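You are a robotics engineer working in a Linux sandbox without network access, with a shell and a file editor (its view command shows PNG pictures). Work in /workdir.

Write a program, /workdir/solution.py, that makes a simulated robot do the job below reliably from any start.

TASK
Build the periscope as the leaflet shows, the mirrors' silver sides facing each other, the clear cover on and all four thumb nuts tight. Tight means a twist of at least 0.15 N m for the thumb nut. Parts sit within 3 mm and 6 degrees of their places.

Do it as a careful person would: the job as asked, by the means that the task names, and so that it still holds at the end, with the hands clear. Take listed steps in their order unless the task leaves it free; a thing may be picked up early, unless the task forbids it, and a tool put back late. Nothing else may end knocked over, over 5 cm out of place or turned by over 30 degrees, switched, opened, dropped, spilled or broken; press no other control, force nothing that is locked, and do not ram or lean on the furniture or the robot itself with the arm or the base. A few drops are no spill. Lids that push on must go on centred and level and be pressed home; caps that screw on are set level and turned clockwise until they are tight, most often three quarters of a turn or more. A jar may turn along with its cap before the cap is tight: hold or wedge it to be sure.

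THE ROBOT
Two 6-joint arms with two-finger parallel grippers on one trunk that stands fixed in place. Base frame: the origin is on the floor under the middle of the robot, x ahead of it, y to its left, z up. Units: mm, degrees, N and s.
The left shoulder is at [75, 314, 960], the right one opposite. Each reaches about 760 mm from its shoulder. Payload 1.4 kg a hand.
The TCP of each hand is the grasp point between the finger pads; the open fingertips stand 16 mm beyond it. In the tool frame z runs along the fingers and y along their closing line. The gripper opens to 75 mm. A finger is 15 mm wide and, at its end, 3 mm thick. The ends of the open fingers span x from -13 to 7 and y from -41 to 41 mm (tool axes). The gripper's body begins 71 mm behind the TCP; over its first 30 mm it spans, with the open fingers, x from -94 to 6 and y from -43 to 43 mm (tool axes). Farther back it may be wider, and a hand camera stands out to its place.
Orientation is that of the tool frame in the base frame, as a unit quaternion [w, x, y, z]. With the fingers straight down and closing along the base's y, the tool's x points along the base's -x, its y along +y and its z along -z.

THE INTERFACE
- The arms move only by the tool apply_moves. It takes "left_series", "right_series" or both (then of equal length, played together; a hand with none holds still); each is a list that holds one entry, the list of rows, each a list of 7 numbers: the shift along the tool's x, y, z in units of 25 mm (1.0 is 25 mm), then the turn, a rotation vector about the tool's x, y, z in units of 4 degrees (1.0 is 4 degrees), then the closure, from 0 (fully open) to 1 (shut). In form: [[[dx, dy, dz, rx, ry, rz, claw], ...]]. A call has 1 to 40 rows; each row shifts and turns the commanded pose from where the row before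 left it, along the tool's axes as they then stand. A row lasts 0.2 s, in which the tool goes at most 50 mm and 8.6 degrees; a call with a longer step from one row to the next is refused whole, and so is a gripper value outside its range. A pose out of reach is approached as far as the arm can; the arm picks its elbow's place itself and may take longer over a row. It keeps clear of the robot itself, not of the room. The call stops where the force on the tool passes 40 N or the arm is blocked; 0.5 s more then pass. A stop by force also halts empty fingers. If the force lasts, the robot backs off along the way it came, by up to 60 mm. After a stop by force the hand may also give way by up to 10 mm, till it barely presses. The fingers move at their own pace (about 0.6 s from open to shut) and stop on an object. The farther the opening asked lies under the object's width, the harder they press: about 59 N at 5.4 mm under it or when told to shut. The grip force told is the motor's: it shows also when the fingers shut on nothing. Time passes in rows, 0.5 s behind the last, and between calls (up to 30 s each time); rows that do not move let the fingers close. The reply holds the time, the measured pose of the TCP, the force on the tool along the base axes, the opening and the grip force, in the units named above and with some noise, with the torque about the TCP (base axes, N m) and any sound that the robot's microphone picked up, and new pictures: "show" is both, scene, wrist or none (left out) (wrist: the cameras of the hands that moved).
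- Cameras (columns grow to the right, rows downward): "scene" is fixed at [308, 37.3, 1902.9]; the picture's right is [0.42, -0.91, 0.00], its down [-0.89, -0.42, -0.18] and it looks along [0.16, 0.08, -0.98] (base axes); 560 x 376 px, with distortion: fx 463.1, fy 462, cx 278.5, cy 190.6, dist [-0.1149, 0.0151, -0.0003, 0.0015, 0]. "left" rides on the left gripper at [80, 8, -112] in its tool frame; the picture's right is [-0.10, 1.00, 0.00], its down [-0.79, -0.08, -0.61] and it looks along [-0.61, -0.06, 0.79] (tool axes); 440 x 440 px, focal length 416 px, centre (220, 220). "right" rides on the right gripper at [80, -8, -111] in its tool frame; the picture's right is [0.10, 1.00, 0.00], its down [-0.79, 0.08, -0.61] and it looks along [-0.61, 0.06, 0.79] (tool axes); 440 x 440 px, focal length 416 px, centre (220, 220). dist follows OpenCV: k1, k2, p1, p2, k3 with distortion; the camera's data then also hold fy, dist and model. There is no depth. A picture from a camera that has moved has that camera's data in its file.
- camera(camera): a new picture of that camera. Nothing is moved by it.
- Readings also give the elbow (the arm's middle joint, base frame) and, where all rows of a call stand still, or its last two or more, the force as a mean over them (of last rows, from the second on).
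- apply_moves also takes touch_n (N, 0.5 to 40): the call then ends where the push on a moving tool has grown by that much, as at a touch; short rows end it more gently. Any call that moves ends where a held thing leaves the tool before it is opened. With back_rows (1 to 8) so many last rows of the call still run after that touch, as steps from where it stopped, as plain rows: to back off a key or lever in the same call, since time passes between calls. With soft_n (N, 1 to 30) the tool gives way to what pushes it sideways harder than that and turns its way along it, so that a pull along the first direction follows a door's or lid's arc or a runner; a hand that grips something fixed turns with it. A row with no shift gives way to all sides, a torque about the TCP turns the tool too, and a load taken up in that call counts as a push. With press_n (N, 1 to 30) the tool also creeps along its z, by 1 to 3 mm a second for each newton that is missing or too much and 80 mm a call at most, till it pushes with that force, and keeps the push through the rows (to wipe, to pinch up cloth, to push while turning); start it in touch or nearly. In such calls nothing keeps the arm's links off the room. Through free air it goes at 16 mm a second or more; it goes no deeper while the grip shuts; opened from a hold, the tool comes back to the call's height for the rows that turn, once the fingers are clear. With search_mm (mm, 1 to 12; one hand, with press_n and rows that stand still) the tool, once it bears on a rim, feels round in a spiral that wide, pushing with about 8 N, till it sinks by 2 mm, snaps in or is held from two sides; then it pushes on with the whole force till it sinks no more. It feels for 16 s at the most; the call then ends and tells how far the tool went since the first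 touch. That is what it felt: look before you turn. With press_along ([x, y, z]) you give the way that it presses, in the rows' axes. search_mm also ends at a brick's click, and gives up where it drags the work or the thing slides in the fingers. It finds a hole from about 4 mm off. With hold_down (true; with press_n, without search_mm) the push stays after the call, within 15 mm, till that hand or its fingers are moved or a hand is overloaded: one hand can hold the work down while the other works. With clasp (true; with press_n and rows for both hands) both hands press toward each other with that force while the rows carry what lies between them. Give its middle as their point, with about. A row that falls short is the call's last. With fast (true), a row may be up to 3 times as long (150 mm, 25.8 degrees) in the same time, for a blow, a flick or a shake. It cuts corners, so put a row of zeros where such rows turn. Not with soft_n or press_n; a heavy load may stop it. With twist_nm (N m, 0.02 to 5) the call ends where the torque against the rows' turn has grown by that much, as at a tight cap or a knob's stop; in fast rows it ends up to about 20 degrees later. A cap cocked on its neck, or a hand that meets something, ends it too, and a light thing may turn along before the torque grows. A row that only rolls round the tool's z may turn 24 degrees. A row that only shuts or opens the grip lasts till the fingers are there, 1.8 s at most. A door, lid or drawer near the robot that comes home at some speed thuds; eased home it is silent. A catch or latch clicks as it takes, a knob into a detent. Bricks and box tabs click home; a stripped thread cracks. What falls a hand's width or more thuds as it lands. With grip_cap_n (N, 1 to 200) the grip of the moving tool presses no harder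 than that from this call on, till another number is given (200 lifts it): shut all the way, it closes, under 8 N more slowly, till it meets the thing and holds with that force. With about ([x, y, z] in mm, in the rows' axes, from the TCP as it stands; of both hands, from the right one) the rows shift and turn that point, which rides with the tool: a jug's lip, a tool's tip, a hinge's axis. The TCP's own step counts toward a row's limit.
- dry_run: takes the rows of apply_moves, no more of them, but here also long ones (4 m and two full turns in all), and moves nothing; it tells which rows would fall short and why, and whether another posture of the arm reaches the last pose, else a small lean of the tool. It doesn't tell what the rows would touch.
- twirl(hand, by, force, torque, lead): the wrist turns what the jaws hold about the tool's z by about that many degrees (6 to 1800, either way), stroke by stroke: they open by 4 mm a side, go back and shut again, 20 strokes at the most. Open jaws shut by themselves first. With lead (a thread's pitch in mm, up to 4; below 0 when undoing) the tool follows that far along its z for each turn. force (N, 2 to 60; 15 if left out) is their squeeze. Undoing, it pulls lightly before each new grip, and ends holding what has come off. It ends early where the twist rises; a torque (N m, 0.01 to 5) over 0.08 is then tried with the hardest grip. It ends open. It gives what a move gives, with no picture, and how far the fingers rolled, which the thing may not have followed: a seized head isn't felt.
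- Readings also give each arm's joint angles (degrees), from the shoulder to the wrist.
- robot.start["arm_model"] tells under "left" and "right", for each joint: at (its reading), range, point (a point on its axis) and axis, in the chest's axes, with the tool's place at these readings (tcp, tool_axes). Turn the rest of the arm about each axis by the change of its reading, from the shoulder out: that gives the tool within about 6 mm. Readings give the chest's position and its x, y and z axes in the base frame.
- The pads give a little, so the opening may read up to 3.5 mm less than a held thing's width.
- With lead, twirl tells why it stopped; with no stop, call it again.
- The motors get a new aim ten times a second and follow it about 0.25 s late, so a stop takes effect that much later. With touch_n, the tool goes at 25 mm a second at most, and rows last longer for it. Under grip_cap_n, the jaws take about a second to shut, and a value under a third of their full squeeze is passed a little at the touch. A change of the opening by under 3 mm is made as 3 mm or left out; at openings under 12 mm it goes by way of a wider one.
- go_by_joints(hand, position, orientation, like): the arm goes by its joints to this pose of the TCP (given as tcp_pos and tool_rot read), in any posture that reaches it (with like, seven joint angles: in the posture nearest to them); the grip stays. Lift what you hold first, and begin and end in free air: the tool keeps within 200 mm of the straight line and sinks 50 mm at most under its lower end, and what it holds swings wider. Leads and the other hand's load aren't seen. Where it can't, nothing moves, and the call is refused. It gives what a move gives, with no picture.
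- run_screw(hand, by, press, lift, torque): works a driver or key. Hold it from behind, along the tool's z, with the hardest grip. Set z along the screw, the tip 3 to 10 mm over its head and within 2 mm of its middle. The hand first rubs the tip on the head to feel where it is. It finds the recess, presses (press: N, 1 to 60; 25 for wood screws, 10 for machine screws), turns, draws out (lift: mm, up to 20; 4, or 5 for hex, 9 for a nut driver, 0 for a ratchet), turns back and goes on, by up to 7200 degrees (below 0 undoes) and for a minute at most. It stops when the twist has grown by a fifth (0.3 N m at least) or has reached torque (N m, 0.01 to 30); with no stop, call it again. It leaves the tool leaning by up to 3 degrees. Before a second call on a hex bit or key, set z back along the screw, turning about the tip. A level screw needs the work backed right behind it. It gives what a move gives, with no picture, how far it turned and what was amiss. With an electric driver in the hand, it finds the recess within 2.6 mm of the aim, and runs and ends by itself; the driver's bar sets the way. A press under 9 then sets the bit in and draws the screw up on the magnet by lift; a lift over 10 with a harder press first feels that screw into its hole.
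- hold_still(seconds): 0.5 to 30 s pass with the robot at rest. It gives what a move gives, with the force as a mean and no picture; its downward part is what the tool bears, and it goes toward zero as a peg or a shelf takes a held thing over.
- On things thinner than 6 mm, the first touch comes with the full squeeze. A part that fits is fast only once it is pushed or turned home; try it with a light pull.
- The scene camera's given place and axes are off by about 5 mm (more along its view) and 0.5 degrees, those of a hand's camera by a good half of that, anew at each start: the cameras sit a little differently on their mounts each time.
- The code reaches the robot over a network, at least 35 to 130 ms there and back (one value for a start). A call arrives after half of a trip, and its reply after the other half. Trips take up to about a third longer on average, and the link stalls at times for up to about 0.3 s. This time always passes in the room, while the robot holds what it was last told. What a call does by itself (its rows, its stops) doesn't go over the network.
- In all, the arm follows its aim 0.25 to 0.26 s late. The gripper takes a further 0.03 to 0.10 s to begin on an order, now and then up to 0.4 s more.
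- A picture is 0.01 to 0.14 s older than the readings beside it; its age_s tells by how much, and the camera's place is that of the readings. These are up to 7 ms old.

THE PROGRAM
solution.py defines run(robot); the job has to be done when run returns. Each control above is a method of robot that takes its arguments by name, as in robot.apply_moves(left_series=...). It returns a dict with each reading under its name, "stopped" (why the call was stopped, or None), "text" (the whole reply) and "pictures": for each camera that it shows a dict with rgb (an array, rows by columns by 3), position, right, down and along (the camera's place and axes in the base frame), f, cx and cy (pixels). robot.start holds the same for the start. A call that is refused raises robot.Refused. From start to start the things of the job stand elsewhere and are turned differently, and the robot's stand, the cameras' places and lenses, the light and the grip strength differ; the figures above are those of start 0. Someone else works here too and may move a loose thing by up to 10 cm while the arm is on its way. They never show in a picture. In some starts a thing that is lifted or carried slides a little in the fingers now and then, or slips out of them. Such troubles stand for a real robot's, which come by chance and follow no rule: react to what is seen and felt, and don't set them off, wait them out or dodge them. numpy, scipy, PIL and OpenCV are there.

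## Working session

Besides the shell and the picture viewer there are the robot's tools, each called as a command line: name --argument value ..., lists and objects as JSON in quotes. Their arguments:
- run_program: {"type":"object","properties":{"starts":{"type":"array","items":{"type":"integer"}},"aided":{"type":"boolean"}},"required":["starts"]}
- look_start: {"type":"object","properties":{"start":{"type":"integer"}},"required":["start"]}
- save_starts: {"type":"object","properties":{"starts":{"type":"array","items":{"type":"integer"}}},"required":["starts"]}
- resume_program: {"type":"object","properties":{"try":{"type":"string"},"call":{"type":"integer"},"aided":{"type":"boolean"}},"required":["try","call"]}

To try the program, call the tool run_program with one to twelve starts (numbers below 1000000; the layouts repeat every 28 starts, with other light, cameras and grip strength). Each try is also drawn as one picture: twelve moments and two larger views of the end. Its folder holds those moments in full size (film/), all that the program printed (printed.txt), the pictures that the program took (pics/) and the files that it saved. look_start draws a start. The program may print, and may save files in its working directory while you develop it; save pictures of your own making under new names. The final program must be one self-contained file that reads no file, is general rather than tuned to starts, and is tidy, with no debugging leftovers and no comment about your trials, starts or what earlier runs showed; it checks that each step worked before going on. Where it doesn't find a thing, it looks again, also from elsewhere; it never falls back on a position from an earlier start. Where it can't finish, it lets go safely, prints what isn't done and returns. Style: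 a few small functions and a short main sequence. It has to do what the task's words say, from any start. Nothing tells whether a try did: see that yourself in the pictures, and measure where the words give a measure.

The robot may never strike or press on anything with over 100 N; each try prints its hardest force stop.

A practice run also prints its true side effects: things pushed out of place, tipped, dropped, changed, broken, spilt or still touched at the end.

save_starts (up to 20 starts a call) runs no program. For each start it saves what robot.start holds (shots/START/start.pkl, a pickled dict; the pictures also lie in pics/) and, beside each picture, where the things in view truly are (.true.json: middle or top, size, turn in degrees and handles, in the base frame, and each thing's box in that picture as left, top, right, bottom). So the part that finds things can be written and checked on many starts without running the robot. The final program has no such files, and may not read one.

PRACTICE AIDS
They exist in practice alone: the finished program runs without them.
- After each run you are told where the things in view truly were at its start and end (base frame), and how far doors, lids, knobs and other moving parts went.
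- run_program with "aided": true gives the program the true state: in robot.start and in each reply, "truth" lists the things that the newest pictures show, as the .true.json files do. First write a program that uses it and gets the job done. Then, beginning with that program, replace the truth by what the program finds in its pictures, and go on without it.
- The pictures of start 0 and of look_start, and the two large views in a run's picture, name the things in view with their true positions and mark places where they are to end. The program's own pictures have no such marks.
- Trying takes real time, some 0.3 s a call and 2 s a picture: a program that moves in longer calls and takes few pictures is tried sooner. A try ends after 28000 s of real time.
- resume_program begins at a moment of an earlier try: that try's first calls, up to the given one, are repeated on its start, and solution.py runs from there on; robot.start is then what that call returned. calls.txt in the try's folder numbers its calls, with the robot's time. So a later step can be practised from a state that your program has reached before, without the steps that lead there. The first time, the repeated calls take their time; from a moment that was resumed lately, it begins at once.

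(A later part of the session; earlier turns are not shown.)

```bash
cd /workdir; cat src/b_see.py
```

```text
# ---------------------------------------------------------------- pictures

def sample(image, pixels):
    """Values of an image at any array of pixel positions; NaN outside it."""
    flat = np.asarray(pixels, np.float32).reshape(-1, 2)
    padded = np.pad(flat, ((0, -len(flat) % 1024 + 1024), (0, 0))).reshape(-1, 1024, 2)
    values = cv2.remap(image, padded, None, cv2.INTER_LINEAR, borderValue=(np.nan,) * 4)
    return values.reshape(-1, *image.shape[2:])[:len(flat)].reshape(
        pixels.shape[:-1] + image.shape[2:])


def traits(rgb):
    """How much each colour looks like each kind of thing; a step of 1 is a clear difference."""
    r, g, b = np.moveaxis(rgb, -1, 0)
    total = r + g + b + 30
    light = np.log(total) / 0.25
    return np.stack([-light, light, (r - b) / total / 0.05, (r + g - 2 * b) / total / 0.15,
                     (g - r) / total / 0.08, (b - r) / total / 0.05, (r - g) / total / 0.1,
                     (b - r) / total / 0.03], -1)


TRAIT = {name: k for k, name in enumerate(
    ("dark", "light", "wood", "end wall", "long wall", "pane", "mirror", "steel"))}


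class View:
    """A hand camera's picture, with the arm's state at that moment."""

    def __init__(self, arm, picture):
        self.arm, self.bent, self.opening = arm, arm.bent, arm.opening
        self.rgb = picture["rgb"].astype(np.float32) * arm.balance
        self.f, self.centre = picture["f"], np.array([picture["cx"], picture["cy"]]) - 0.5
        self.clear = self.rgb.copy()
        self.clear[self.hand_mask()] = np.nan

    @property
    def camera(self):
        return self.arm.chain(self.bent + self.arm.offsets)[0] @ self.arm.mount

    def pixels(self, T, points):
        """Where points lie in the picture, T being their frame as the camera sees it."""
        seen = apply(T, points)
        return seen[..., :2] / np.maximum(seen[..., 2:], 1) * self.f + self.centre

    def ground(self, pixel, z):
        """The point at height z that a pixel shows."""
        camera = self.camera
        ray = camera[:3, :3] @ np.r_[(pixel - self.centre) / self.f, 1]
        return camera[:3, 3] + ray * (z - camera[2, 3]) / min(ray[2], -0.05)

    def hand_mask(self):
        mask = np.zeros(self.rgb.shape[:2], np.uint8)
        pieces = [corners([50, 90, 6]) + [-40, 0, -64]]
        root = [[6, 32, -71], [6, -1, -71], [-85, -1, -71]]
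        for side in (1, -1):
            for points in (np.r_[FINGER_BACK[:2], FINGER_PAD, root[1:]],
                           np.r_[FINGER_BACK[1:], FINGER_PAD[2:], root]):
                pieces.append((points + [0, self.opening / 2, 0]) * [1, side, 1])
        for points in pieces:
            outline = self.pixels(inv(self.arm.mount), points).round().astype(np.int32)
            cv2.fillConvexPoly(mask, cv2.convexHull(outline), 1)
        return cv2.dilate(mask, np.ones((5, 5), np.uint8)) > 0

    def balance(self):
        """Gains that give the commonest light colour, the table's, its usual hue."""
        seen = self.clear[~np.isnan(self.clear[..., 0])] + 1
        seen = seen[(seen.sum(1) > 0.8 * np.median(seen.sum(1))) & (seen.max(1) < 250)]
        hues, bins = np.log(seen[:, ::2] / seen[:, 1:2]), np.arange(-0.3, 0.3, 0.005)
        counts = cv2.GaussianBlur(np.histogram2d(*hues.T, bins)[0], (0, 0), 2)
        red, blue = bins[list(np.unravel_index(counts.argmax(), counts.shape))]
        return np.exp([0.05 - red, 0, -0.125 - blue], dtype=np.float32)

    def from_above(self, image, z, grid, tip=0):
        """An image of this view redrawn on a level grid at height z."""
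        points = np.dstack([grid, np.full(grid.shape[:2], z)])
        return np.nan_to_num(sample(image, self.pixels(inv(self.camera @ turn(x=tip)), points)))


class Edges:
    """Points along a model's edges: direction, outward side, the trait inside, and precision."""

    def __init__(self):
        self.rows = np.zeros((0, 11))

    def add(self, a, b, outward, trait, blur=1.0, spacing=4.0):
        a, b = np.asarray(a, float), np.asarray(b, float)
        length = norm(b - a)
        inset = min(2.0, 0.3 * length) / length
        shares = np.linspace(inset, 1 - inset, max(3, int(length / spacing)))
        self.put(a + np.outer(shares, b - a), unit(b - a), outward, trait, blur)

    def put(self, points, along, outward, trait, blur=1.0):
        rows = np.zeros((len(points), 11))
        rows[:, :3], rows[:, 3:6], rows[:, 6:9] = points, along, outward
        rows[:, 9:] = TRAIT[trait], blur
        self.rows = np.r_[self.rows, rows]

    def add_circle(self, radius, z, trait, blur=1.0, count=36, bulge=0):
        angles = np.radians(np.arange(count) * 360 / count)
        out = np.c_[np.cos(angles), np.sin(angles), 0 * angles]
        self.put(out * radius + UP * z, np.cross(UP, out), unit(out + UP * bulge), trait, blur)

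    def add_box(self, T, half, eye, trait, blur=1.0, rounded=0.0, floor=False, spacing=4.0):
        """The outline of a box as it is seen from eye."""
        eye, core = apply(inv(T), eye), np.array(half) - rounded
        for k, i, j in ((0, 1, 2), (1, 2, 0), (2, 0, 1)):
            for si, sj in product((1, -1), repeat=2):
                middle, along = np.zeros(3), np.eye(3)[k] * core[k]
                middle[i], middle[j] = si * core[i], sj * core[j]
                both_or_none = (si * eye[i] > core[i]) == (sj * eye[j] > core[j])
                if both_or_none or (middle[2] < 0 and not floor):
                    continue
                out = unit(np.cross(along, middle - eye))
                out *= np.sign(out @ middle)
                a, b = apply(T, middle + out * rounded + [along, -along])
                self.add(a, b, T[:3, :3] @ out, trait, blur, spacing)

    def hide(self, T, half, eye):
        """Drops the points that lie behind a box."""
        eye, points = apply(inv(T), eye), apply(inv(T), self.rows[:, :3])
        ways = points - eye + 1e-9
        ends = np.sort([(-np.array(half) - eye) / ways, (half - eye) / ways], axis=0)
        enter, leave = ends[0].max(1), ends[1].min(1)
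        outside = (abs(points) > half).any(1)
        self.rows = self.rows[~((enter < leave) & (enter < 1) & (leave > 0) & outside)]

    def drawn(self, view, T):
        """Pixel positions and outward normals."""
        points, along, outward = self.rows[:, :3], self.rows[:, 3:6], self.rows[:, 6:9]
        at = view.pixels(T, points)
        normal = unit((view.pixels(T, points + along) - at)[:, ::-1] * [-1, 1])
        side = ((view.pixels(T, points + outward) - at) * normal).sum(1, keepdims=True)
        return at, normal * np.where(side < 0, -1, 1)

    def own_trait(self, rgb):
        kinds = self.rows[:, 9].astype(int)
        return traits(rgb)[np.arange(len(kinds)), ..., kinds]

    def contrast(self, image, at, normal):
        """How well each point parts inside from outside; at may hold many trials per point."""
        step = normal[:, None] * 2.5
        inside, outside = (self.own_trait(sample(image, at + s)) for s in (-step, step))
        return np.nan_to_num(np.clip(inside - outside, -0.5, 1.5))

    def best_shift(self, view, T, reach):
        """The shift in pixels that best lays the edges on the picture's."""
        at, normal = self.drawn(view, T)
        trials = np.array(list(product(np.arange(-reach, reach + 0.1, 2), repeat=2)))
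        score = self.contrast(view.clear, at[:, None] + trials, normal).sum(0)
        return trials[(score * (1 - norm(trials, axis=1) / 100)).argmax()]

    def seek(self, image, at, normal, reach):
        """The picture's edge across each point, whether there is one, and whether it is in view."""
        steps = np.arange(-reach - 2, reach + 2.01, 0.5)
        line = at[:, None] + normal[:, None] * steps[:, None]
        beside = normal[:, None, ::-1] * [-1, 1]
        rgb = sum(sample(image, line + beside * k) for k in (-1, 0, 1)) / 3
        trait = self.own_trait(rgb)
        fall = np.nan_to_num(trait[:, :-8] - trait[:, 8:])
        slope = np.nan_to_num(norm(rgb[:, 2:] - rgb[:, :-2], axis=2))
        before, peak, after = slope[:, 2:-4], slope[:, 3:-3], slope[:, 4:-2]
        merit = np.sqrt(peak) * np.clip(fall, 0, 2) * (peak >= before) * (peak >= after)
        best = np.arange(len(at)), (merit * np.exp(-0.5 * (steps[4:-4] / reach) ** 2)).argmax(1)
        a, b, c = before[best], peak[best], after[best]
        offset = steps[4:-4][best[1]] + 0.25 * (a - c) / np.minimum(a - 2 * b + c, -1e-6)
        in_view = ~np.isnan(trait[:, len(steps) // 2 + np.array([-4, 4])]).any(1)
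        return at + normal * offset[:, None], (fall[best] > 0.6) & (merit[best] > 0), in_view


def fit(view, edges, frame, mean, spread, reaches, start=None, image=None):
    """Moves the parameters of frame(v) until the edges lie on the picture's.

    Returns them, their covariance, and how many points agree out of how many in view."""
    image = view.clear if image is None else image
    v, prior = np.array(mean if start is None else start, float), inv(spread)
    if not len(edges.rows):
        return v, spread, 0, 0
    points, blur = edges.rows[:, :3], edges.rows[:, 10]
    for reach in reaches:
        at, normal = edges.drawn(view, frame(v))
        found, good, in_view = edges.seek(image, at, normal, reach)

        def misses(v):
            return ((view.pixels(frame(v), points) - found) * normal).sum(1) * good

        J = np.array([misses(v + d) - misses(v) for d in np.eye(len(v)) * 0.01]).T * 100
        miss = misses(v)
        for _ in range(4):
            weight = good / (1 + (miss / (reach / 3)) ** 2) ** 2 / (0.8 * blur) ** 2
            information = J.T @ (J * weight[:, None]) + prior
            step = -np.linalg.solve(information, J.T @ (weight * miss) + prior @ (v - mean))
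            v, miss = v + step, miss + J @ step
    return v, inv(information), int((good & in_view & (abs(miss) < 1.3)).sum()), int(in_view.sum())


# ---------------------------------------------------------------- the board and the rack

def part_half(kind):
    return np.array([LENGTH[kind], THICK, HEIGHT]) / 2


class Tray:
    """A wooden plate on the table.  Its frame lies in the middle of its top."""

    def __init__(self, name, place, size, slots=(), filled=False, studs=()):
        self.name, self.place, self.slots, self.studs = name, place, slots, studs
        self.half, self.top = np.array(size) / 2, TABLE + size[2]
        self.filled, self.covered, self.nuts = [filled] * len(slots), False, {}
        self.seen = None

    @property
    def pose(self):
        return level(self.place, self.top)

    @property
    def block(self):
        return self.pose, self.half, 0

    def seat(self, k):
        """The pose of the part that stands in slot k, in the tray's frame."""
        _, x, y, angle = self.slots[k]
        return shift(x, y, HEIGHT / 2 - SUNK) @ turn(z=angle)

    def solids(self):
        """The boxes that stand on the tray: pose and half sizes."""
        boxes = [(self.seat(k), part_half(slot[0]))
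                 for k, slot in enumerate(self.slots) if self.filled[k]]
        boxes += [(shift(*stud, STUD_TOP / 2), np.array([3, 3, STUD_TOP / 2])) for stud in self.studs]
        boxes += [(shift(*stud, 66), np.array([12, 12, 12])) for stud in self.nuts]
        return boxes + [(COVER_SEAT @ HANDLE_PLACE, HANDLE)] * self.covered

    def edges(self, eye):
        edges = Edges()
        for k, (kind, x, y, angle) in enumerate(self.slots):
            if self.filled[k]:
                half = part_half(kind) - UP * SUNK / 2
                edges.add_box(raised(self.seat(k), SUNK / 2), half, eye, kind, 2.0, rounded=1.0)
            else:
                rim = shift(x, y) @ turn(z=angle)
                for a, b, out in rectangle(rim, part_half(kind) + 0.55):
                    edges.add(a, b, out, "dark")
        edges.add_box(shift(z=-self.half[2]), self.half, eye, "wood", 2.0, floor=True,
                      spacing=6 if self.slots else 3)
        for x, y in self.studs:
            foot = np.array([x, y, 0.0])
            across = unit(np.cross(foot - eye, UP))
            for out in (across, -across):
                edges.add(foot + out * 3 + UP * 6, foot + out * 3 + UP * 62, out, "steel")
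        for T, half in self.solids():
            edges.hide(T, half + 1.0, eye)
        return edges

    def layers(self):
        """For a search from above: (trait, height, points that should show it)."""
        layers = {}
        for k, (kind, x, y, angle) in enumerate(self.slots):
            line = np.outer(np.arange(3 - LENGTH[kind] / 2, LENGTH[kind] / 2, 4), [1, 0, 0])
            keys = [(kind, 44), (kind, 30)] if self.filled[k] else [("dark", 0)]
            for key in keys:
                layers.setdefault(key, []).extend(apply(self.seat(k), line)[:, :2])
        if not self.slots:
            layers = {("wood", 0): ring(self.half - 9), ("table", 0): ring(self.half + 12)}
        return [(trait, self.top + z, np.array(points)) for (trait, z), points in layers.items()]


def rectangle(T, half):
    """The four sides of a rectangle: both ends and the outward direction."""
    ends = apply(T, corners([*half[:2], 0])[[0, 4, 6, 2]])
    return [(a, b, unit(np.cross(b - a, T[:3, 2]))) for a, b in zip(ends, np.roll(ends, -1, 0))]


def ring(half, spacing=5):
    """Points (x, y) around a rectangle."""
    return np.concatenate([np.linspace(a, b, int(norm(b - a) / spacing) + 1, endpoint=False)
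                           for a, b, _ in rectangle(np.eye(4), half)])[:, :2]


def likeness(view, kind):
    """An image that is near 1 where the picture shows a kind of thing and 0 elsewhere."""
    dark, _, wood, yellow, green, _, red, _ = np.moveaxis(
        traits(cv2.GaussianBlur(view.rgb, (0, 0), 0.8)), -1, 0)
    around = traits(cv2.morphologyEx(view.rgb, cv2.MORPH_CLOSE, np.ones((23, 23), np.uint8)))
    signs = {
        "dark": [(dark - around[..., TRAIT["dark"]]) / 2, around[..., TRAIT["wood"]] - 1],
        "end wall": [2 * (yellow - 3.2), red < 1.4],
        "long wall": [2 * (green - 0.6), red < 1.4],
        "mirror": [2 * (red - 1.7)],
        "pane": [0 * red],
        "wood": [2 * (wood - 1.3), 4 * (1.2 - red)],
        "table": [2 * (1.7 - wood)],
        "handle": [6 * (red - 0.68), 3.4 - yellow],
        "not handle": [6 * (0.85 - red)]}[kind]
    image = np.prod(np.clip(signs, 0, 1), axis=0) * ~np.isnan(view.clear[..., 0])
    return image.astype(np.float32)


def search(views, layers, period, tips=(0,), away=(), cell=4.0):
    """The likeliest places (x, y, yaw) of a pattern in some views, each with the camera's tip."""
    middle = np.mean([view.ground(view.centre, TRAY_TOP)[:2] for view in views], axis=0)
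    grid = np.dstack(np.meshgrid(*[np.arange(-80, 81) * cell] * 2)) + middle
    images = {kind: [likeness(view, kind) for view in views] for kind, _, _ in layers}
    reach = int(max(norm(points, axis=1).max() for _, _, points in layers) / cell) + 1
    found = []
    for tip in tips:
        plans = [cv2.GaussianBlur(np.max([view.from_above(image, z, grid, tip) for view, image
                                          in zip(views, images[kind])], axis=0), (0, 0), 1.0)
                 for kind, z, _ in layers]
        for yaw in range(-period // 2, period // 2, 4):
            score = 0
            for plan, (_, _, points) in zip(plans, layers):
                kernel = np.zeros((2 * reach + 1,) * 2, np.float32)
                cells = (points @ turn(z=yaw)[:2, :2].T / cell).round().astype(int) + reach
                np.add.at(kernel, (cells[:, 1], cells[:, 0]), 1)
                score = score + cv2.filter2D(plan, -1, kernel, borderType=cv2.BORDER_CONSTANT)
            for tray in away:
                score[norm(grid - tray.place[:2], axis=2) < 150] = 0
            best = np.unravel_index(score.argmax(), score.shape)
            found.append((score[best], np.r_[grid[best], yaw], tip))
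    guesses = []
    for _, place, tip in sorted(found, key=lambda f: -f[0]):
        if all(norm(place - other) > 10 or tip != other_tip for other, other_tip in guesses):
            guesses.append((place, tip))
    return guesses[:6]


class Bench:
    """Both arms' errors and the places of the board and the rack, estimated together."""

    def __init__(self, robot):
        self.robot, self.state = robot, np.zeros(33)
        arm_spread = [1.5, 3, 3, 4, 2.5, 3, 2.5, 2.5, 2.5, 0.2, 0.2, 0.2]
        self.spread = np.diag(np.r_[arm_spread * 2, [100, 100, 50] * 3] ** 2)
        self.left = Arm(robot, "left", self.state[:12])
        self.right = Arm(robot, "right", self.state[12:24])
        self.board = Tray("board", self.state[24:27], (262, 120, 17), GROOVES, False, STUDS)
        self.rack = Tray("rack", self.state[27:30], (260, 210, 17), SLOTS, True)
        self.mat = Tray("cover's board", self.state[30:], (270, 210, 12))
        self.span = {self.left: np.arange(12), self.right: np.arange(12, 24),
                     self.board: np.arange(24, 27), self.rack: np.arange(27, 30),
                     self.mat: np.arange(30, 33)}
        self.cover, self.pulled, self.mirror_turned, self.spots = None, np.zeros(3), {}, []
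        for arm in (self.left, self.right):
            self.tie_offsets(arm)

    @property
    def home(self):
        """Where the rack would be if the robot had not moved it."""
        return self.rack.place - self.pulled

    def tie_offsets(self, arm):
        """Amid its workspace an arm's offsets turn the tool but hardly shift it."""
        T = pose(arm.root + [300, 0, -80]) @ facing(0)
        q, span = arm.solve(T)[0], self.span[arm][:6]
        _, axes, points = arm.chain(q)
        J = np.radians(np.cross(axes, T[:3, 3] - points)).T / 3.0
        spread = inv(inv(self.spread[np.ix_(span, span)]) + J.T @ J)
        self.absorb(span, -spread @ J.T @ J @ arm.sag(q), spread)

    def loosen(self, tray, by):
        """Allows for the tray having moved by about so many mm."""
        span = self.span[tray]
        self.spread[span, span] += np.square([by, by, by / 2])

    def absorb(self, span, values, spread):
        """Takes over a new estimate of a part of the state."""
        before = self.spread[np.ix_(span, span)]
        gain = self.spread[:, span] @ inv(before)
        self.state += gain @ (values - self.state[span])
        self.spread += gain @ (spread - before) @ gain.T

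    def find_mount(self, view):
        """Measures where the camera sits on the hand, from the outline of the open fingers."""
        arm, edges = view.arm, Edges()
        for side, (line, outward) in product((1, -1), ((FINGER_BACK, 1), (FINGER_PAD, -1))):
            line = (line + [0, view.opening / 2, 0]) * [1, side, 1]
            for a, b in zip(line, line[1:]):
                edges.add(a, b, [0, outward * side, 0], "dark", 0.8, spacing=2)
        given, span = inv(arm.given_mount), self.span[arm][6:]
        trials = np.array(list(product(np.arange(-8, 8.1), repeat=3)))
        at = view.pixels(given, edges.rows[:, None, :3] - trials @ given[:3, :3])
        best = trials[edges.contrast(view.rgb, at, edges.drawn(view, given)[1]).sum(0).argmax()]
        v, spread, agree, seen = fit(
            view, edges, lambda v: inv(arm.given_mount @ untwist(v)), self.state[span],
            self.spread[np.ix_(span, span)], (5, 3, 2), np.r_[best, 0, 0, 0], view.rgb)
        if agree > 0.8 * seen:
            self.absorb(span, v, spread)
        return agree > 0.8 * seen

    def register(self, view, tray, held=None, guess=None):
        """Fits a tray to a view; returns the number of agreeing points and a way to accept it."""
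        arm = view.arm
        span = np.r_[self.span[arm], self.span[tray]]
        place, tip = (tray.place.copy(), 0) if guess is None else guess
        mean = np.r_[self.state[span[:12]], place, np.zeros(6)]
        spread = np.diag(np.r_[np.zeros(15), np.repeat([0.8, 0.25], 3) ** 2])
        spread[:15, :15] = self.spread[np.ix_(span, span)]
        if guess is not None:
            spread[12:15, 12:15] += np.diag([100, 100, 50]) ** 2

        def frame(v):
            tool = arm.chain(view.bent + v[:6])[0] @ untwist(v[15:])
            return inv(tool @ arm.given_mount @ untwist(v[6:12])) @ level(v[12:15], tray.top)

        def model(v):
            camera = inv(frame(v))
            edges = tray.edges(camera[:3, 3])
            if held is not None:
                edges.hide(camera @ inv(arm.mount) @ held[0], held[1], camera[:3, 3])
            return edges

        def toward(T, v):
            """The likeliest parameters near v that give the tray pose T in the camera."""
            for _ in range(2):
                back = inv(frame(v))
                J = np.array([twist(back @ frame(v + d)) for d in np.eye(21) * 0.01]).T * 100
                v = v + spread @ J.T @ inv(J @ spread @ J.T + 0.01 * np.eye(6)) @ twist(back @ T)
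            return v

        v = toward(turn(x=-tip) @ frame(mean), mean) if tip else mean
        edges = model(v)
        aside = edges.best_shift(view, frame(v), 18) / view.f
        v = toward(shift(*aside * frame(v)[2, 3]) @ frame(v), v)
        v = fit(view, edges, frame, mean, spread, (9, 6) if guess is None else (14, 9, 6), v)[0]
        v, after, agree, seen = fit(view, model(v), frame, mean, spread, (4, 3, 2), v)
        surprise = (v - mean) @ inv(spread) @ (v - mean)

        def accept():
            tray.place[:] = place
            self.spread[np.ix_(span, span)] = spread[:15, :15]
            self.absorb(span, v[:15], after[:15, :15])
            tray.seen = view.camera @ frame(v)

        return agree if agree > max(60, 0.55 * seen) and surprise < 150 else 0, accept

    def measure(self, view, tray, held=None, anywhere=True):
        """Finds a tray in a view, first where it was, then anywhere."""
        results = [self.register(view, tray, held)] if tray.seen is not None else []
        if not results or not results[0][0] and anywhere:
            pitch = self.span[view.arm][1:4]
            unsure = self.spread[np.ix_(pitch, pitch)].sum() > 2
            guesses = search([view], tray.layers(), 360 if any(tray.filled) else 180,
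                             (-6, -3, 0, 3, 6) if unsure else (0,))
            results = [self.register(view, tray, held, guess) for guess in guesses]
        agree, accept = max(results, key=lambda result: result[0])
        if agree:
            accept()
        return agree > 0

    def find_mat(self, views):
        """Finds the cover's board, which a single view may not tell from other wood."""
        guesses = search(views, self.mat.layers(), 180, away=(self.board, self.rack))
        results = [[self.register(view, self.mat, guess=guess) for view in views] for guess in guesses]
        best = max(results, key=lambda result: sum(agree for agree, _ in result))
        if sum(agree > 0 for agree, _ in best) < 2:
            return False
        max(best, key=lambda result: result[0])[1]()
        for view in views:
            self.measure(view, self.mat, anywhere=False)
        return True
```

```bash
cd /workdir; cat src/c_things.py
```

```text
# ---------------------------------------------------------------- the cover and the nuts

PLATE, HANDLE, ROUND = np.array([131, 60, 3.0]), np.array([40, 11, 13.0]), 4.0
COVER_SEAT, HANDLE_PLACE = shift(z=HEIGHT - SUNK), shift(z=2 * PLATE[2] + HANDLE[2])
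# A nut's frame lies in the middle of its body, z toward its flat side.  Radius, bottom and top:
NUT_BODY, NUT_COLLAR, NUT_HOLE = (12.8, -6.5, 6.5), (7.5, -11.5, -6.5), 3.3


def locate(views, model, T, spread, reaches=(10, 6)):
    """Refines the pose of a thing whose edges are model(eye); also tells the share that agrees."""
    v, spread, shares = np.zeros(6), np.diag(np.square(spread)), []
    for view in views:
        before, mean = inv(view.camera) @ T, v
        for stage in (reaches, (4, 3, 2)):
            edges = model(inv(before @ untwist(v))[:3, 3])
            v, after, agree, seen = fit(view, edges, lambda v: before @ untwist(v), mean, spread,
                                        stage, v)
        spread = after + np.diag(np.repeat([1.0, 0.3], 3) ** 2)
        shares.append(agree / max(seen, 0.5 * len(edges.rows), 1))
    return T @ untwist(v), np.mean(shares)


def slid(view, model, T):
    """A pose shifted on its level to where the picture shows the thing's outline."""
    seen = inv(view.camera) @ T
    pixel = view.pixels(seen, np.zeros(3)) + model(inv(seen)[:3, 3]).best_shift(view, seen, 26)
    return pose(view.ground(pixel, T[2, 3]), T[:3, :3])


def in_hand(view, model, hold, spread):
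    """The tool's pose in the frame of the thing it holds, which may have slid; None if unseen."""
    tool = view.camera @ inv(view.arm.mount)
    T, share = locate([view], model, tool @ inv(hold), spread, (16, 10, 6))
    return inv(T) @ tool if share > 0.6 else None


def part_edges(kind, eye):
    edges = Edges()
    edges.add_box(np.eye(4), part_half(kind), eye, kind, rounded=1.0, floor=True, spacing=2)
    return edges


def red_side(view, T):
    """Whether the mirror at pose T has its red back toward its own +y (1) or -y (-1)."""
    side = np.sign(apply(inv(T), view.camera[:3, 3])[1])
    face = [(x, side * THICK / 2, z) for x, z in product(range(-24, 25, 6), range(0, 22, 4))]
    red = np.nanmean(sample(likeness(view, "mirror"), view.pixels(inv(view.camera) @ T, face)))
    return side if red > 0.5 else -side


def seating(view, tray, k):
    """How the part in slot k stands off its seat, and how well the picture shows it."""
    kind, seat = tray.slots[k][0], tray.seat(k)

    def model(eye):
        edges = Edges()
        edges.add_box(shift(z=SUNK / 2), part_half(kind) - UP * SUNK / 2, eye, kind, rounded=1.0,
                      spacing=2)
        for T, half in tray.solids():
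            edges.hide(inv(seat) @ T, half + 1.0, eye)
        return edges

    T, share = locate([view], model, tray.seen @ seat, [0.5, 0.4, 4, 2, 3, 0.3], (14, 9, 6))
    return twist(inv(tray.seen @ seat) @ T), share


def cover_edges(eye):
    """The cover's frame lies in the middle of its plate's underside."""
    edges = Edges()
    edges.add_box(shift(z=PLATE[2]), PLATE, eye, "steel", 1.5, floor=True, spacing=6)
    edges.hide(HANDLE_PLACE, HANDLE + 1, eye)
    edges.add_box(HANDLE_PLACE, HANDLE, eye, "wood", rounded=ROUND, floor=True, spacing=2.5)
    return edges


def find_cover(view):
    """The cover's pose, or None."""
    inside = np.concatenate([ring(HANDLE - inset, 4) for inset in (3, 7)])
    layers = [("handle", TABLE + 38, inside), ("not handle", TABLE + 38, ring(HANDLE + 24))]
    fits = [locate([view], cover_edges, shift(*place[:2], TABLE + 12) @ turn(z=place[2]),
                   [8, 8, 3, 3, 3, 4], (14, 9, 6))
            for place, _ in search([view], layers, 180)]
    T, share = max(fits, key=lambda f: f[1])
    return T if share > 0.6 else None


def nut_edges(eye):
    edges = Edges()
    for radius, low, high in (NUT_BODY, NUT_COLLAR):
        edges.add_circle(radius, low, "dark", bulge=-1)
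        edges.add_circle(radius, high, "dark", bulge=1)
        for side in (1, -1) if norm(eye[:2]) > radius else ():
            out = turn(z=bearing(eye) + side * np.degrees(np.arccos(radius / norm(eye[:2]))))[:3, 0]
            edges.add(out * radius + UP * low, out * radius + UP * high, out, "dark", spacing=2)
    points, along, outward = edges.rows[:, :3], edges.rows[:, 3:6], edges.rows[:, 6:9]
    sight = unit(points - eye)
    aside = unit(np.cross(sight, along))
    aside *= np.sign((aside * outward).sum(1, keepdims=True))
    rays = (points + aside * 0.5)[:, None] + sight[:, None] * np.arange(-30, 30, 0.5)[:, None]
    for radius, low, high in (NUT_BODY, NUT_COLLAR):
        inside = (norm(rays[..., :2], axis=2) < radius) & (rays[..., 2] > low) & (rays[..., 2] < high)
        edges.rows[inside.any(1), 10] = 0
    edges.rows = edges.rows[edges.rows[:, 10] > 0]
    if abs(unit(eye)[2]) > 0.3:
        edges.add_circle(NUT_HOLE, NUT_BODY[2] if eye[2] > 0 else NUT_COLLAR[1], "dark", count=20)
    return edges


def dark_spots(view):
    """Pixels at the middles of dark grey patches that are about as large as a nut."""
    rgb = cv2.GaussianBlur(view.rgb, (0, 0), 1.0)
    around = cv2.morphologyEx(rgb[..., 0].copy(), cv2.MORPH_CLOSE, np.ones((95, 95)))
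    dark = (rgb[..., 0] < 0.6 * around) & (abs(rgb[..., 0] - rgb[..., 2]) < 0.17 * around)
    dark = (dark & ~np.isnan(view.clear[..., 0])).astype(np.uint8)
    depth = cv2.distanceTransform(np.pad(dark, 1), cv2.DIST_L2, 5)[1:-1, 1:-1]
    spots = []
    while depth.max() > 4:
        pixel = np.array(np.unravel_index(depth.argmax(), depth.shape)[::-1])
        radius = view.f * 13 / norm(view.ground(pixel, TABLE + 15) - view.camera[:3, 3])
        if 0.45 * radius < depth.max() < 1.25 * radius:
            spots.append(pixel)
        cv2.circle(depth, pixel, int(max(1.4 * radius, 1.5 * depth.max())), 0, -1)
    return spots


def rest_height(tilt):
    """How high the middle of a nut's body is when it touches the ground at some tilt."""
    across, along = np.sin(np.radians(tilt)), np.cos(np.radians(tilt))
    return max(radius * across - z * along for radius, *ends in (NUT_BODY, NUT_COLLAR) for z in ends)


def find_nut(views, pixel, grounds):
    """The pose of the nut that a pixel of the last view shows on one of some grounds, or None."""
    ways = [(0, 0, [5, 5, 2, 0.01, 0.01]), (180, 0, [5, 5, 2, 0.01, 0.01])]
    ways += [(tilt, heading, spread) for heading in range(0, 360, 30)
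             for tilt, spread in ((90, [2, 5, 5, 15, 0.01]), (40, [4, 5, 4, 15, 10]))]
    fits = []
    for ground, (tilt, heading, spread) in product(grounds, ways):
        T = pose(views[-1].ground(pixel, ground + rest_height(tilt))) @ turn(z=heading) @ turn(y=tilt)
        T, share = locate(views, nut_edges, slid(views[-1], nut_edges, T), [*spread, 0.01], (8, 6))
        fits.append((share - 0.05 * (tilt == 40), T))
    share, T = max(fits, key=lambda f: f[0])
    return T if share > 0.6 else None
```

```bash
cd /workdir; cat src/d_move.py
```

```text
# ---------------------------------------------------------------- looking around

# Where the hands look from: x, y, azimuth.  The right hand's are mirrored.
LOOKOUTS = [(300, 300, 0), (330, 130, -20), (330, 260, -55), (330, 400, 10), (400, 380, 0),
            (280, 150, -55), (250, 400, 35), (230, 250, -10)]


def rest(arm):
    """Takes an arm out of the other's way."""
    T = shift(200, 1.55 * arm.root[1], 990) @ facing(0)
    if norm(gap(arm.pose, T)[:3]) > 40:
        arm.travel(T)


def choose(bench, arm):
    rest(bench.left if arm is bench.right else bench.right)
    return arm


def sweep(bench, arm):
    """Yields views of one half of the table."""
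    side = np.sign(choose(bench, arm).root[1])
    for x, y, azimuth in LOOKOUTS:
        arm.travel(arm.above(shift(x, side * y, 990) @ facing(side * azimuth), 0))
        yield arm.look()


def calibrate(bench, arm):
    """Measures the camera's colour cast and its place on the hand."""
    for view in sweep(bench, arm):
        if bench.find_mount(view):
            arm.balance = view.balance()
            return
    raise Failed(f"the {arm.side} camera does not show the fingers clearly")


def find_tray(bench, arm, tray, held=None):
    """Finds a tray anew: from around where it was, then from everywhere."""
    for aside in (0, 40, -40) if tray.seen is not None else ():
        if bench.measure(arm.look_at(tray.pose[:3, 3], 360, aside), tray, held):
            return
    if not any(bench.measure(view, tray, held) for view in sweep(bench, arm)):
        raise Failed(f"the {tray.name} is not to be seen")


def survey(bench):
    left, right, board, rack = bench.left, bench.right, bench.board, bench.rack
    calibrate(bench, left)
    find_tray(bench, left, rack)
    for aside in (30, -30):
        view = left.look_at(rack.pose[:3, 3], 330, aside)
        if bench.measure(view, rack):
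            for k in np.flatnonzero([slot[0] == "mirror" for slot in SLOTS]):
                bench.mirror_turned[k] = red_side(view, rack.pose @ rack.seat(k)) > 0
    if not bench.mirror_turned:
        raise Failed("the mirrors are not to be seen")
    for arm in (left, right):
        if arm is right:
            calibrate(bench, right)
        find_tray(bench, arm, board)
        for aside in (40, -40):
            bench.measure(arm.look_at(board.pose[:3, 3], 310, aside), board)
    look_for_mat(bench)
    look_for_cover(bench)


def look_for_mat(bench):
    views = []
    for view in sweep(bench, bench.right):
        views.append(view)
        if len(views) >= 4 and bench.find_mat(views):
            return
    raise Failed("the cover's board is not to be seen")


def look_for_cover(bench):
    arm, middle = choose(bench, bench.right), bench.mat.pose[:3, 3]
    spots = [middle + [x, y, 0] for x, y in ((0, 40), (-90, 90), (70, 90), (-80, -60), (70, -60))]
    for spot in spots if bench.cover is None else [bench.cover[:3, 3]] + spots:
        cover = find_cover(arm.look_at(spot, 320))
        if cover is not None:
            bench.cover = cover
            return
    raise Failed("the cover is not to be seen")


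def approach(bench, arm, tray, T, heights, held=None):
    """Comes down over a pose T in a tray's frame, measuring the tray at each height."""
    for _ in range(3):
        if arm.room(tray.pose @ T) < 0:
            break
        arm.travel(arm.above(tray.pose @ T, heights[0]))
        for k, height in enumerate(heights):
            before = tray.pose @ T
            if k:
                way = np.linspace(heights[k - 1], height, 4)[1:]
                arm.move(*[arm.above(tray.seen @ T, h) for h in way])
            view = arm.look()
            if not bench.measure(view, tray, held, anywhere=False) or norm(
                    gap(before, tray.pose @ T)[:3]) > 12:
                leave(arm, max(heights[0], 100) - height)
                find_tray(bench, arm, tray, held)
                break
        else:
            return view
    raise Failed(f"the {tray.name} is not where the arm can work on it")


def leave(arm, height):
    """Rises from where the hand is."""
    start = arm.pose
    arm.move(*[arm.above(start, h) for h in np.linspace(0, height, 6)[1:]])


# ---------------------------------------------------------------- sliding the board and the rack

def part_hold(flip, lean):
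    """The tool's pose in the frame of a wall, pane or mirror that it holds by the top."""
    return turn(z=flip) @ shift(-4, 0, HEIGHT / 2 - 20 + TIP) @ facing(0, lean)


def cover_hold(flip, lean):
    return turn(z=flip) @ shift(-4, 0, 2 * PLATE[2] + 6 + TIP) @ facing(0, lean)


def handholds(tray):
    """Ways to take hold of a tray: the tool's pose in its frame, the width held, the opening."""
    ways = list(product((0, 10, 20), (0, 180)))
    if tray.covered:
        return [(COVER_SEAT @ cover_hold(flip, lean), 2 * HANDLE[1], 45) for lean, flip in ways]
    if any(tray.filled):
        return [(tray.seat(k) @ part_hold(flip, lean), THICK, 30) for lean, flip in ways
                for k in np.flatnonzero(tray.filled)]
    return [(turn(z=side) @ shift(x, 51.75, TIP - 7) @ facing(flip, lean), 16.5, 21.5)
            for lean, flip in ways for side in (0, 180) for x in (-10, -35, 15)]


def route(bench, tray, suits):
    """The shortest free way, as a list of places, to a place whose pose suits; or None."""
    blocks = [other.block for other in (bench.board, bench.rack, bench.mat) if other is not tray]
    if tray is bench.board:
        blocks.append((shift(-35) @ level(bench.home, TRAY_TOP), bench.rack.half + [35, 0, 0], 0))
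    if not bench.board.covered:
        blocks.append((raised(bench.cover, 30), PLATE, 0))
    steps = [np.arange(-20, 21) * 10, np.arange(-20, 21) * 10, np.arange(-32, 33) * 6]
    places = np.stack(np.meshgrid(*steps, indexing="ij"), -1) + tray.place
    outline = np.pad(ring(tray.half, 20), ((0, 0), (0, 1)))
    clear = np.array([clearance(apply(level(slab, TABLE), outline), blocks) for slab in places])
    start = (20, 20, 32)
    on_table = (places[..., 0] > min(bench.home[0] - 125, tray.place[0]) - 1) & (
        places[..., 0] < max(bench.home[0], tray.place[0]) + 1)
    free = on_table & (clear > min(12, clear[start] - 2))
    front = np.zeros_like(free)
    front[start] = True
    wave = np.where(front, 0, -1)
    while front.any():
        cells = np.argwhere(front & (clear > 12))
        good = cells[suits(level(places[tuple(cells.T)], tray.top))] if len(cells) else []
        if len(good):
            way = [good[norm(good - start, axis=1).argmin()]]
            for count in range(wave.max() - 1, -1, -1):
                near = np.argwhere(wave == count)
                near = near[abs(near - way[-1]).max(1) == 1]
                straight = start + (way[-1] - start) * count / (count + 1)
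                way.append(near[norm(near - straight, axis=1).argmin()])
            return places[tuple(np.array(way[::-1]).T)]
        front = binary_dilation(front, np.ones((3, 3, 3))) & free & (wave < 0)
        wave[front] = wave.max() + 1
    return None


def drag(bench, tray, places):
    """Slides a tray along as much of a way as one grip allows."""
    poses, options = level(places, tray.top), []
    for arm, (T, width, opening) in product((bench.left, bench.right), handholds(tray)):
        room = np.minimum.accumulate(arm.room(poses @ T, raised(poses @ T, 20)))
        count = int((room > 3).sum())
        options.append(((count, min(room[count - 1], 10)), arm, T, width, opening))
    (count, _), arm, T, width, opening = max(options, key=lambda option: option[0])
    if count < 2:
        raise Failed(f"the {tray.name} is out of reach")
    choose(bench, arm).claw = 0.0
    approach(bench, arm, tray, T, (115, 40))
    start = tray.place.copy()
    if norm(start - places[0]) > 15:
        return leave(arm, 75)
    grasp(arm, tray.seen @ T, width, opening)
    way = [P @ inv(poses[0]) @ tray.seen @ T for P in poses[1:count]]
    arm.move(*way, step=8)
    arm.settle(way[-1], 1.0, 5, loaded=True)
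    end = arm.pose @ inv(T)
    tray.place[:] = *end[:2, 3], start[2] + wrap(bearing(end[:, 0]) - start[2])
    bench.loosen(tray, 6)
    release(arm, opening, 115)
    arm.claw = 0.0
    find_tray(bench, arm, tray)
    if tray is bench.rack:
        bench.pulled += tray.place - start


def bring(bench, tray, *wishes):
    """Slides a tray until wish(its pose, degrees to spare) holds, for the first wish it can meet."""
    for wish in wishes:
        for _ in range(6):
            if wish(tray.pose[None], 2.5)[0]:
                return
            way = route(bench, tray, lambda poses: wish(poses, 6))
            if way is None:
                break
            drag(bench, tray, way)
    raise Failed(f"the {tray.name} could not be brought into reach")


def grasp(arm, T, width, opening):
    """Comes in along the fingers to T and grips a thing of this width; returns where it stood."""
    arm.claw = 1 - opening / 75
    arm.move(T @ shift(z=-27), still=3)
    arm.settle(T @ shift(z=-12), 0.6, 3)
    if norm(gap(T @ shift(z=-12), arm.pose)[:3]) < 4:
        arm.settle(T, 0.5, 3)
    stood = arm.pose
    if norm(gap(T, stood)[:3]) > 3.5 or not width - 3.5 < arm.grip(0) < width + 1.5:
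        release(arm, opening, 100)
        raise Failed("the grip missed")
    return stood


def release(arm, opening, height):
    arm.relax()
    arm.grip(opening)
    leave(arm, height)
```

```bash
cd /workdir; cat src/e_parts.py
```

```text
# ---------------------------------------------------------------- walls, panes and mirrors

def part_ways(bench, groove):
    """Ways to fill a groove: the slot, and the tool's poses in the rack's and the board's frame."""
    kind, rack = GROOVES[groove][0], bench.rack
    ways = []
    for lean, slot, flip, half_turn in product((0, 10, 20), np.flatnonzero(rack.filled), (0, 180),
                                               (False, True)):
        if SLOTS[slot][0] == kind and bench.mirror_turned.get(slot, half_turn) == half_turn:
            ways.append((slot, rack.seat(slot) @ part_hold(flip, lean),
                         bench.board.seat(groove) @ part_hold(flip + 180 * half_turn, lean)))
    return ways


def slot_room(arm, rack_poses, T):
    return arm.room(rack_poses @ T, raised(rack_poses @ T, 20))


def groove_room(arm, board_poses, T):
    return arm.room(*[raised(board_poses @ T @ turn(y=pitch), height)
                      for pitch, height in product((5, -5), (0, 55))])


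def can_fill(bench, grooves, poses, spare):
    """At which of these poses of the board the left arm can fill some grooves."""
    good = np.ones(len(poses), bool)
    for groove in grooves:
        ways = part_ways(bench, groove)
        near = [way for way in ways if slot_room(bench.left, bench.rack.pose, way[1]) > 4]
        good &= np.max([groove_room(bench.left, poses, T) for _, _, T in near or ways], 0) > spare
    return good


def near_home(bench, poses, within):
    """At which of these poses the rack is near where it was found, and turned as it was."""
    return (norm(poses[:, :2, 3] - bench.home[:2], axis=1) < within) & (
        abs(wrap(bearing(poses[:, :2, 0].T) - bench.home[2])) < 5 + within / 20)


def plan_part(bench, groove):
    """Brings the board and the rack into reach, and chooses a way to fill a groove."""
    arm, rack, board = bench.left, bench.rack, bench.board
    empty = np.flatnonzero(np.logical_not(board.filled))
    bring(bench, board,
          lambda *at: can_fill(bench, empty, *at) & can_cover(bench, *at),
          lambda *at: can_fill(bench, empty, *at), lambda *at: can_fill(bench, [groove], *at))
    ways = [way for way in part_ways(bench, groove) if groove_room(arm, board.pose, way[2]) > 2]
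    bring(bench, rack, lambda poses, spare: near_home(bench, poses, 130 - 5 * spare) & (
        np.max([slot_room(arm, poses, T) for _, T, _ in ways], 0) > spare))
    return max(ways, key=lambda way: min(
        slot_room(arm, rack.pose, way[1]), groove_room(arm, board.pose, way[2]), 6))


def draw_out(bench, tray, k, T):
    """Takes the part out of slot k; returns how the grip differs from T."""
    arm = choose(bench, bench.left)
    arm.claw = 0.4
    approach(bench, arm, tray, T, (100, 35))
    stood = grasp(arm, tray.seen @ T, THICK, 30)
    leave(arm, 100)
    tray.filled[k] = False
    bench.loosen(tray, 1.5)
    return untwist(twist(inv(tray.seen @ T) @ stood) * [1, 0, 1, 0, 1, 0])


def insert(bench, tray, k, T):
    """Sets the held part into slot k, where the tool will have pose T: one corner goes in first,
    slides to the slot's end, and the rest is lowered after it."""
    arm, kind, seat = bench.left, tray.slots[k][0], tray.seat(k)
    toward = -seat[:3, 3] if kind == "pane" else T[:3, 0]
    lead = np.sign(toward @ seat[:3, 0] + 1e-6)
    corner = seat @ shift(lead * LENGTH[kind] / 2, 0, -HEIGHT / 2)

    def tool(inset, aside, height, pitch):
        return corner @ shift(-lead * inset, aside, height) @ turn(y=lead * pitch) @ inv(corner) @ T

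    def go(*points):
        """Returns how high the corner then is above the slot's floor."""
        arm.move(*[tray.seen @ tool(*point) for point in points], step=2.5)
        return gap(tray.seen @ corner, arm.pose @ inv(T) @ corner)[2]

    held = inv(T) @ seat, part_half(kind) + 2
    view = approach(bench, arm, tray, tool(6, 0, 0, 5), (100, 65, 18), held)
    hold = in_hand(view, lambda eye: part_edges(kind, eye), inv(seat) @ T, [3, .2, 3, .2, 4, .2])
    say('in hand', kind, None if hold is None else twist(inv(T) @ seat @ hold))
    arm.settle(tray.seen @ tool(6, 0, 13, 5))
    bench.loosen(tray, 3)
    for aside in (0, 7, -7, 14, -14):
        h = go((6, aside, 7.5, 5), (6, aside, 5, 5))
        say('  corner', aside, twist(inv(tray.seen @ corner) @ arm.pose @ inv(T) @ corner), arm.force)
        if h < SUNK - 1.5:
            go((6, 0, 5, 5), (-6, 0, 5, 5), (-6, 0, 4.5, 0), (0, 0, 2, 0), (0, 0, -3.5, 0))
            break
    if gap(tray.seen @ T, arm.pose)[2] > 3.5:
        arm.relax()
        leave(arm, 85)
        return False
    release(arm, 20, 95)
    tray.filled[k] = True
    return True


def stands_well(bench, groove, view):
    off, share = seating(view, bench.board, groove)
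    say('seating', groove, off, share)
    return share > 0.5 and abs(off[2]) < 2.5 and norm(off[3:]) < 4


def set_part(bench, groove):
    """Fills a groove from the rack, or sets the part that is in it anew."""
    arm, board = bench.left, bench.board
    if board.filled[groove]:
        holds = [board.seat(groove) @ part_hold(*way) for way in product((0, 180), (0, 10, 20))]
        bring(bench, board, lambda poses, spare: np.max(
            [groove_room(arm, poses, T) for T in holds], 0) > spare)
        pick = put = max(holds, key=lambda T: min(groove_room(arm, board.pose, T), 6))
        tray, slot = board, groove
    else:
        tray, (slot, pick, put) = bench.rack, plan_part(bench, groove)
    miss = draw_out(bench, tray, slot, pick)
    try:
        if not any(insert(bench, board, groove, put @ miss) for _ in range(3)):
            raise Failed(f"the {GROOVES[groove][0]} does not go into its groove")
    except Failed:
        if arm.opening > THICK / 2:
            any(insert(bench, tray, slot, pick @ miss) for _ in range(3))
        raise
    arm.grip(75)
    view = arm.look()
    if not (bench.measure(view, board) and stands_well(bench, groove, view)):
        raise Failed(f"the {GROOVES[groove][0]} does not stand well")


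def put_rack_back(bench):
    bring(bench, bench.rack, lambda poses, spare: near_home(bench, poses, 45 - 6 * spare))


# ---------------------------------------------------------------- the cover

def cover_ways(bench):
    """Ways to carry the cover: the tool's poses in the cover's and in the board's frame."""
    ways = [(cover_hold(flip, lean), COVER_SEAT @ cover_hold(other, lean))
            for lean, flip, other in product((0, 10, 20, 30), (0, 180), (0, 180))]
    return [way for way in ways if bench.right.room(raised(bench.cover @ way[0], 15)) > 3] or ways


def can_cover(bench, poses, spare):
    """At which of these poses of the board the right arm can put the cover on."""
    return np.max([bench.right.room(raised(poses @ T, 25)) for _, T in cover_ways(bench)], 0) > spare


def lift_cover(bench, pick):
    """Takes the cover by its handle; returns how the grip differs from the one asked."""
    arm = choose(bench, bench.right)
    arm.travel(arm.above(bench.cover @ pick, 110))
    for height in (80, 30):
        arm.move(arm.above(bench.cover @ pick, height))
        cover, share = locate([arm.look()], cover_edges, bench.cover, [3, 3, 2, 1, 1, 1.5])
        if share < 0.5:
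            leave(arm, 110 - height)
            raise Failed("the cover was not where it had been")
        bench.cover = cover
    stood = grasp(arm, cover @ pick, 2 * HANDLE[1], 50)
    arm.move(raised(stood, 15))
    leave(arm, 115)
    return untwist(twist(inv(cover @ pick) @ stood) * [1, 0, 1, 0, 1, 0])


def thread_on(bench, T, depth):
    """Lowers the held thing over the studs' tips until the tool has pose T, depth below them."""
    arm, goal = bench.right, bench.board.seen @ T
    arm.settle(raised(goal, depth + 3))
    bench.loosen(bench.board, 3)
    for radius in (0, 4, 8, 12):
        ring_way = [shift(*turn(z=angle)[:2, 0] * radius, depth - 4) @ goal
                    for angle in range(0, 361, 45)]
        arm.move(*ring_way[:1 + 8 * radius], raised(goal, depth - 7), step=3)
        say('  thread', radius, gap(goal, arm.pose), arm.force)
        if gap(goal, arm.pose)[2] < depth - 3:
            arm.move(raised(goal, -3), step=3)
            break
    if gap(goal, arm.pose)[2] < 2.5:
        return True
    arm.relax()
    leave(arm, depth + 40)
    return False


def fit_cover(bench):
    arm, board = bench.right, bench.board
    look_for_cover(bench)
    bring(bench, board, lambda *at: can_cover(bench, *at))
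    pick, put = max(cover_ways(bench),
                    key=lambda way: min(arm.room(raised(board.pose @ way[1], 25)), 6))
    put = put @ lift_cover(bench, pick)
    for _ in range(3):
        held = inv(put) @ COVER_SEAT @ HANDLE_PLACE, HANDLE + 2
        view = approach(bench, arm, board, put, (60, 26), held)
        hold = in_hand(view, cover_edges, inv(COVER_SEAT) @ put, [2, .3, 2, .5, 2, .5])
        say('in hand cover', None if hold is None else twist(inv(put) @ COVER_SEAT @ hold))
        if thread_on(bench, put, STUD_TOP - COVER_SEAT[2, 3]):
            break
    else:
        raise Failed("the cover does not go over the studs")
    release(arm, 50, 80)
    board.covered = True
    arm.grip(75)
    view = arm.look()
    bench.measure(view, board)
    cover, share = locate([view], cover_edges, board.seen @ COVER_SEAT, [2, 2, 4, 2, 2, 1])
    say('cover seat', twist(inv(board.seen @ COVER_SEAT) @ cover), share)
```

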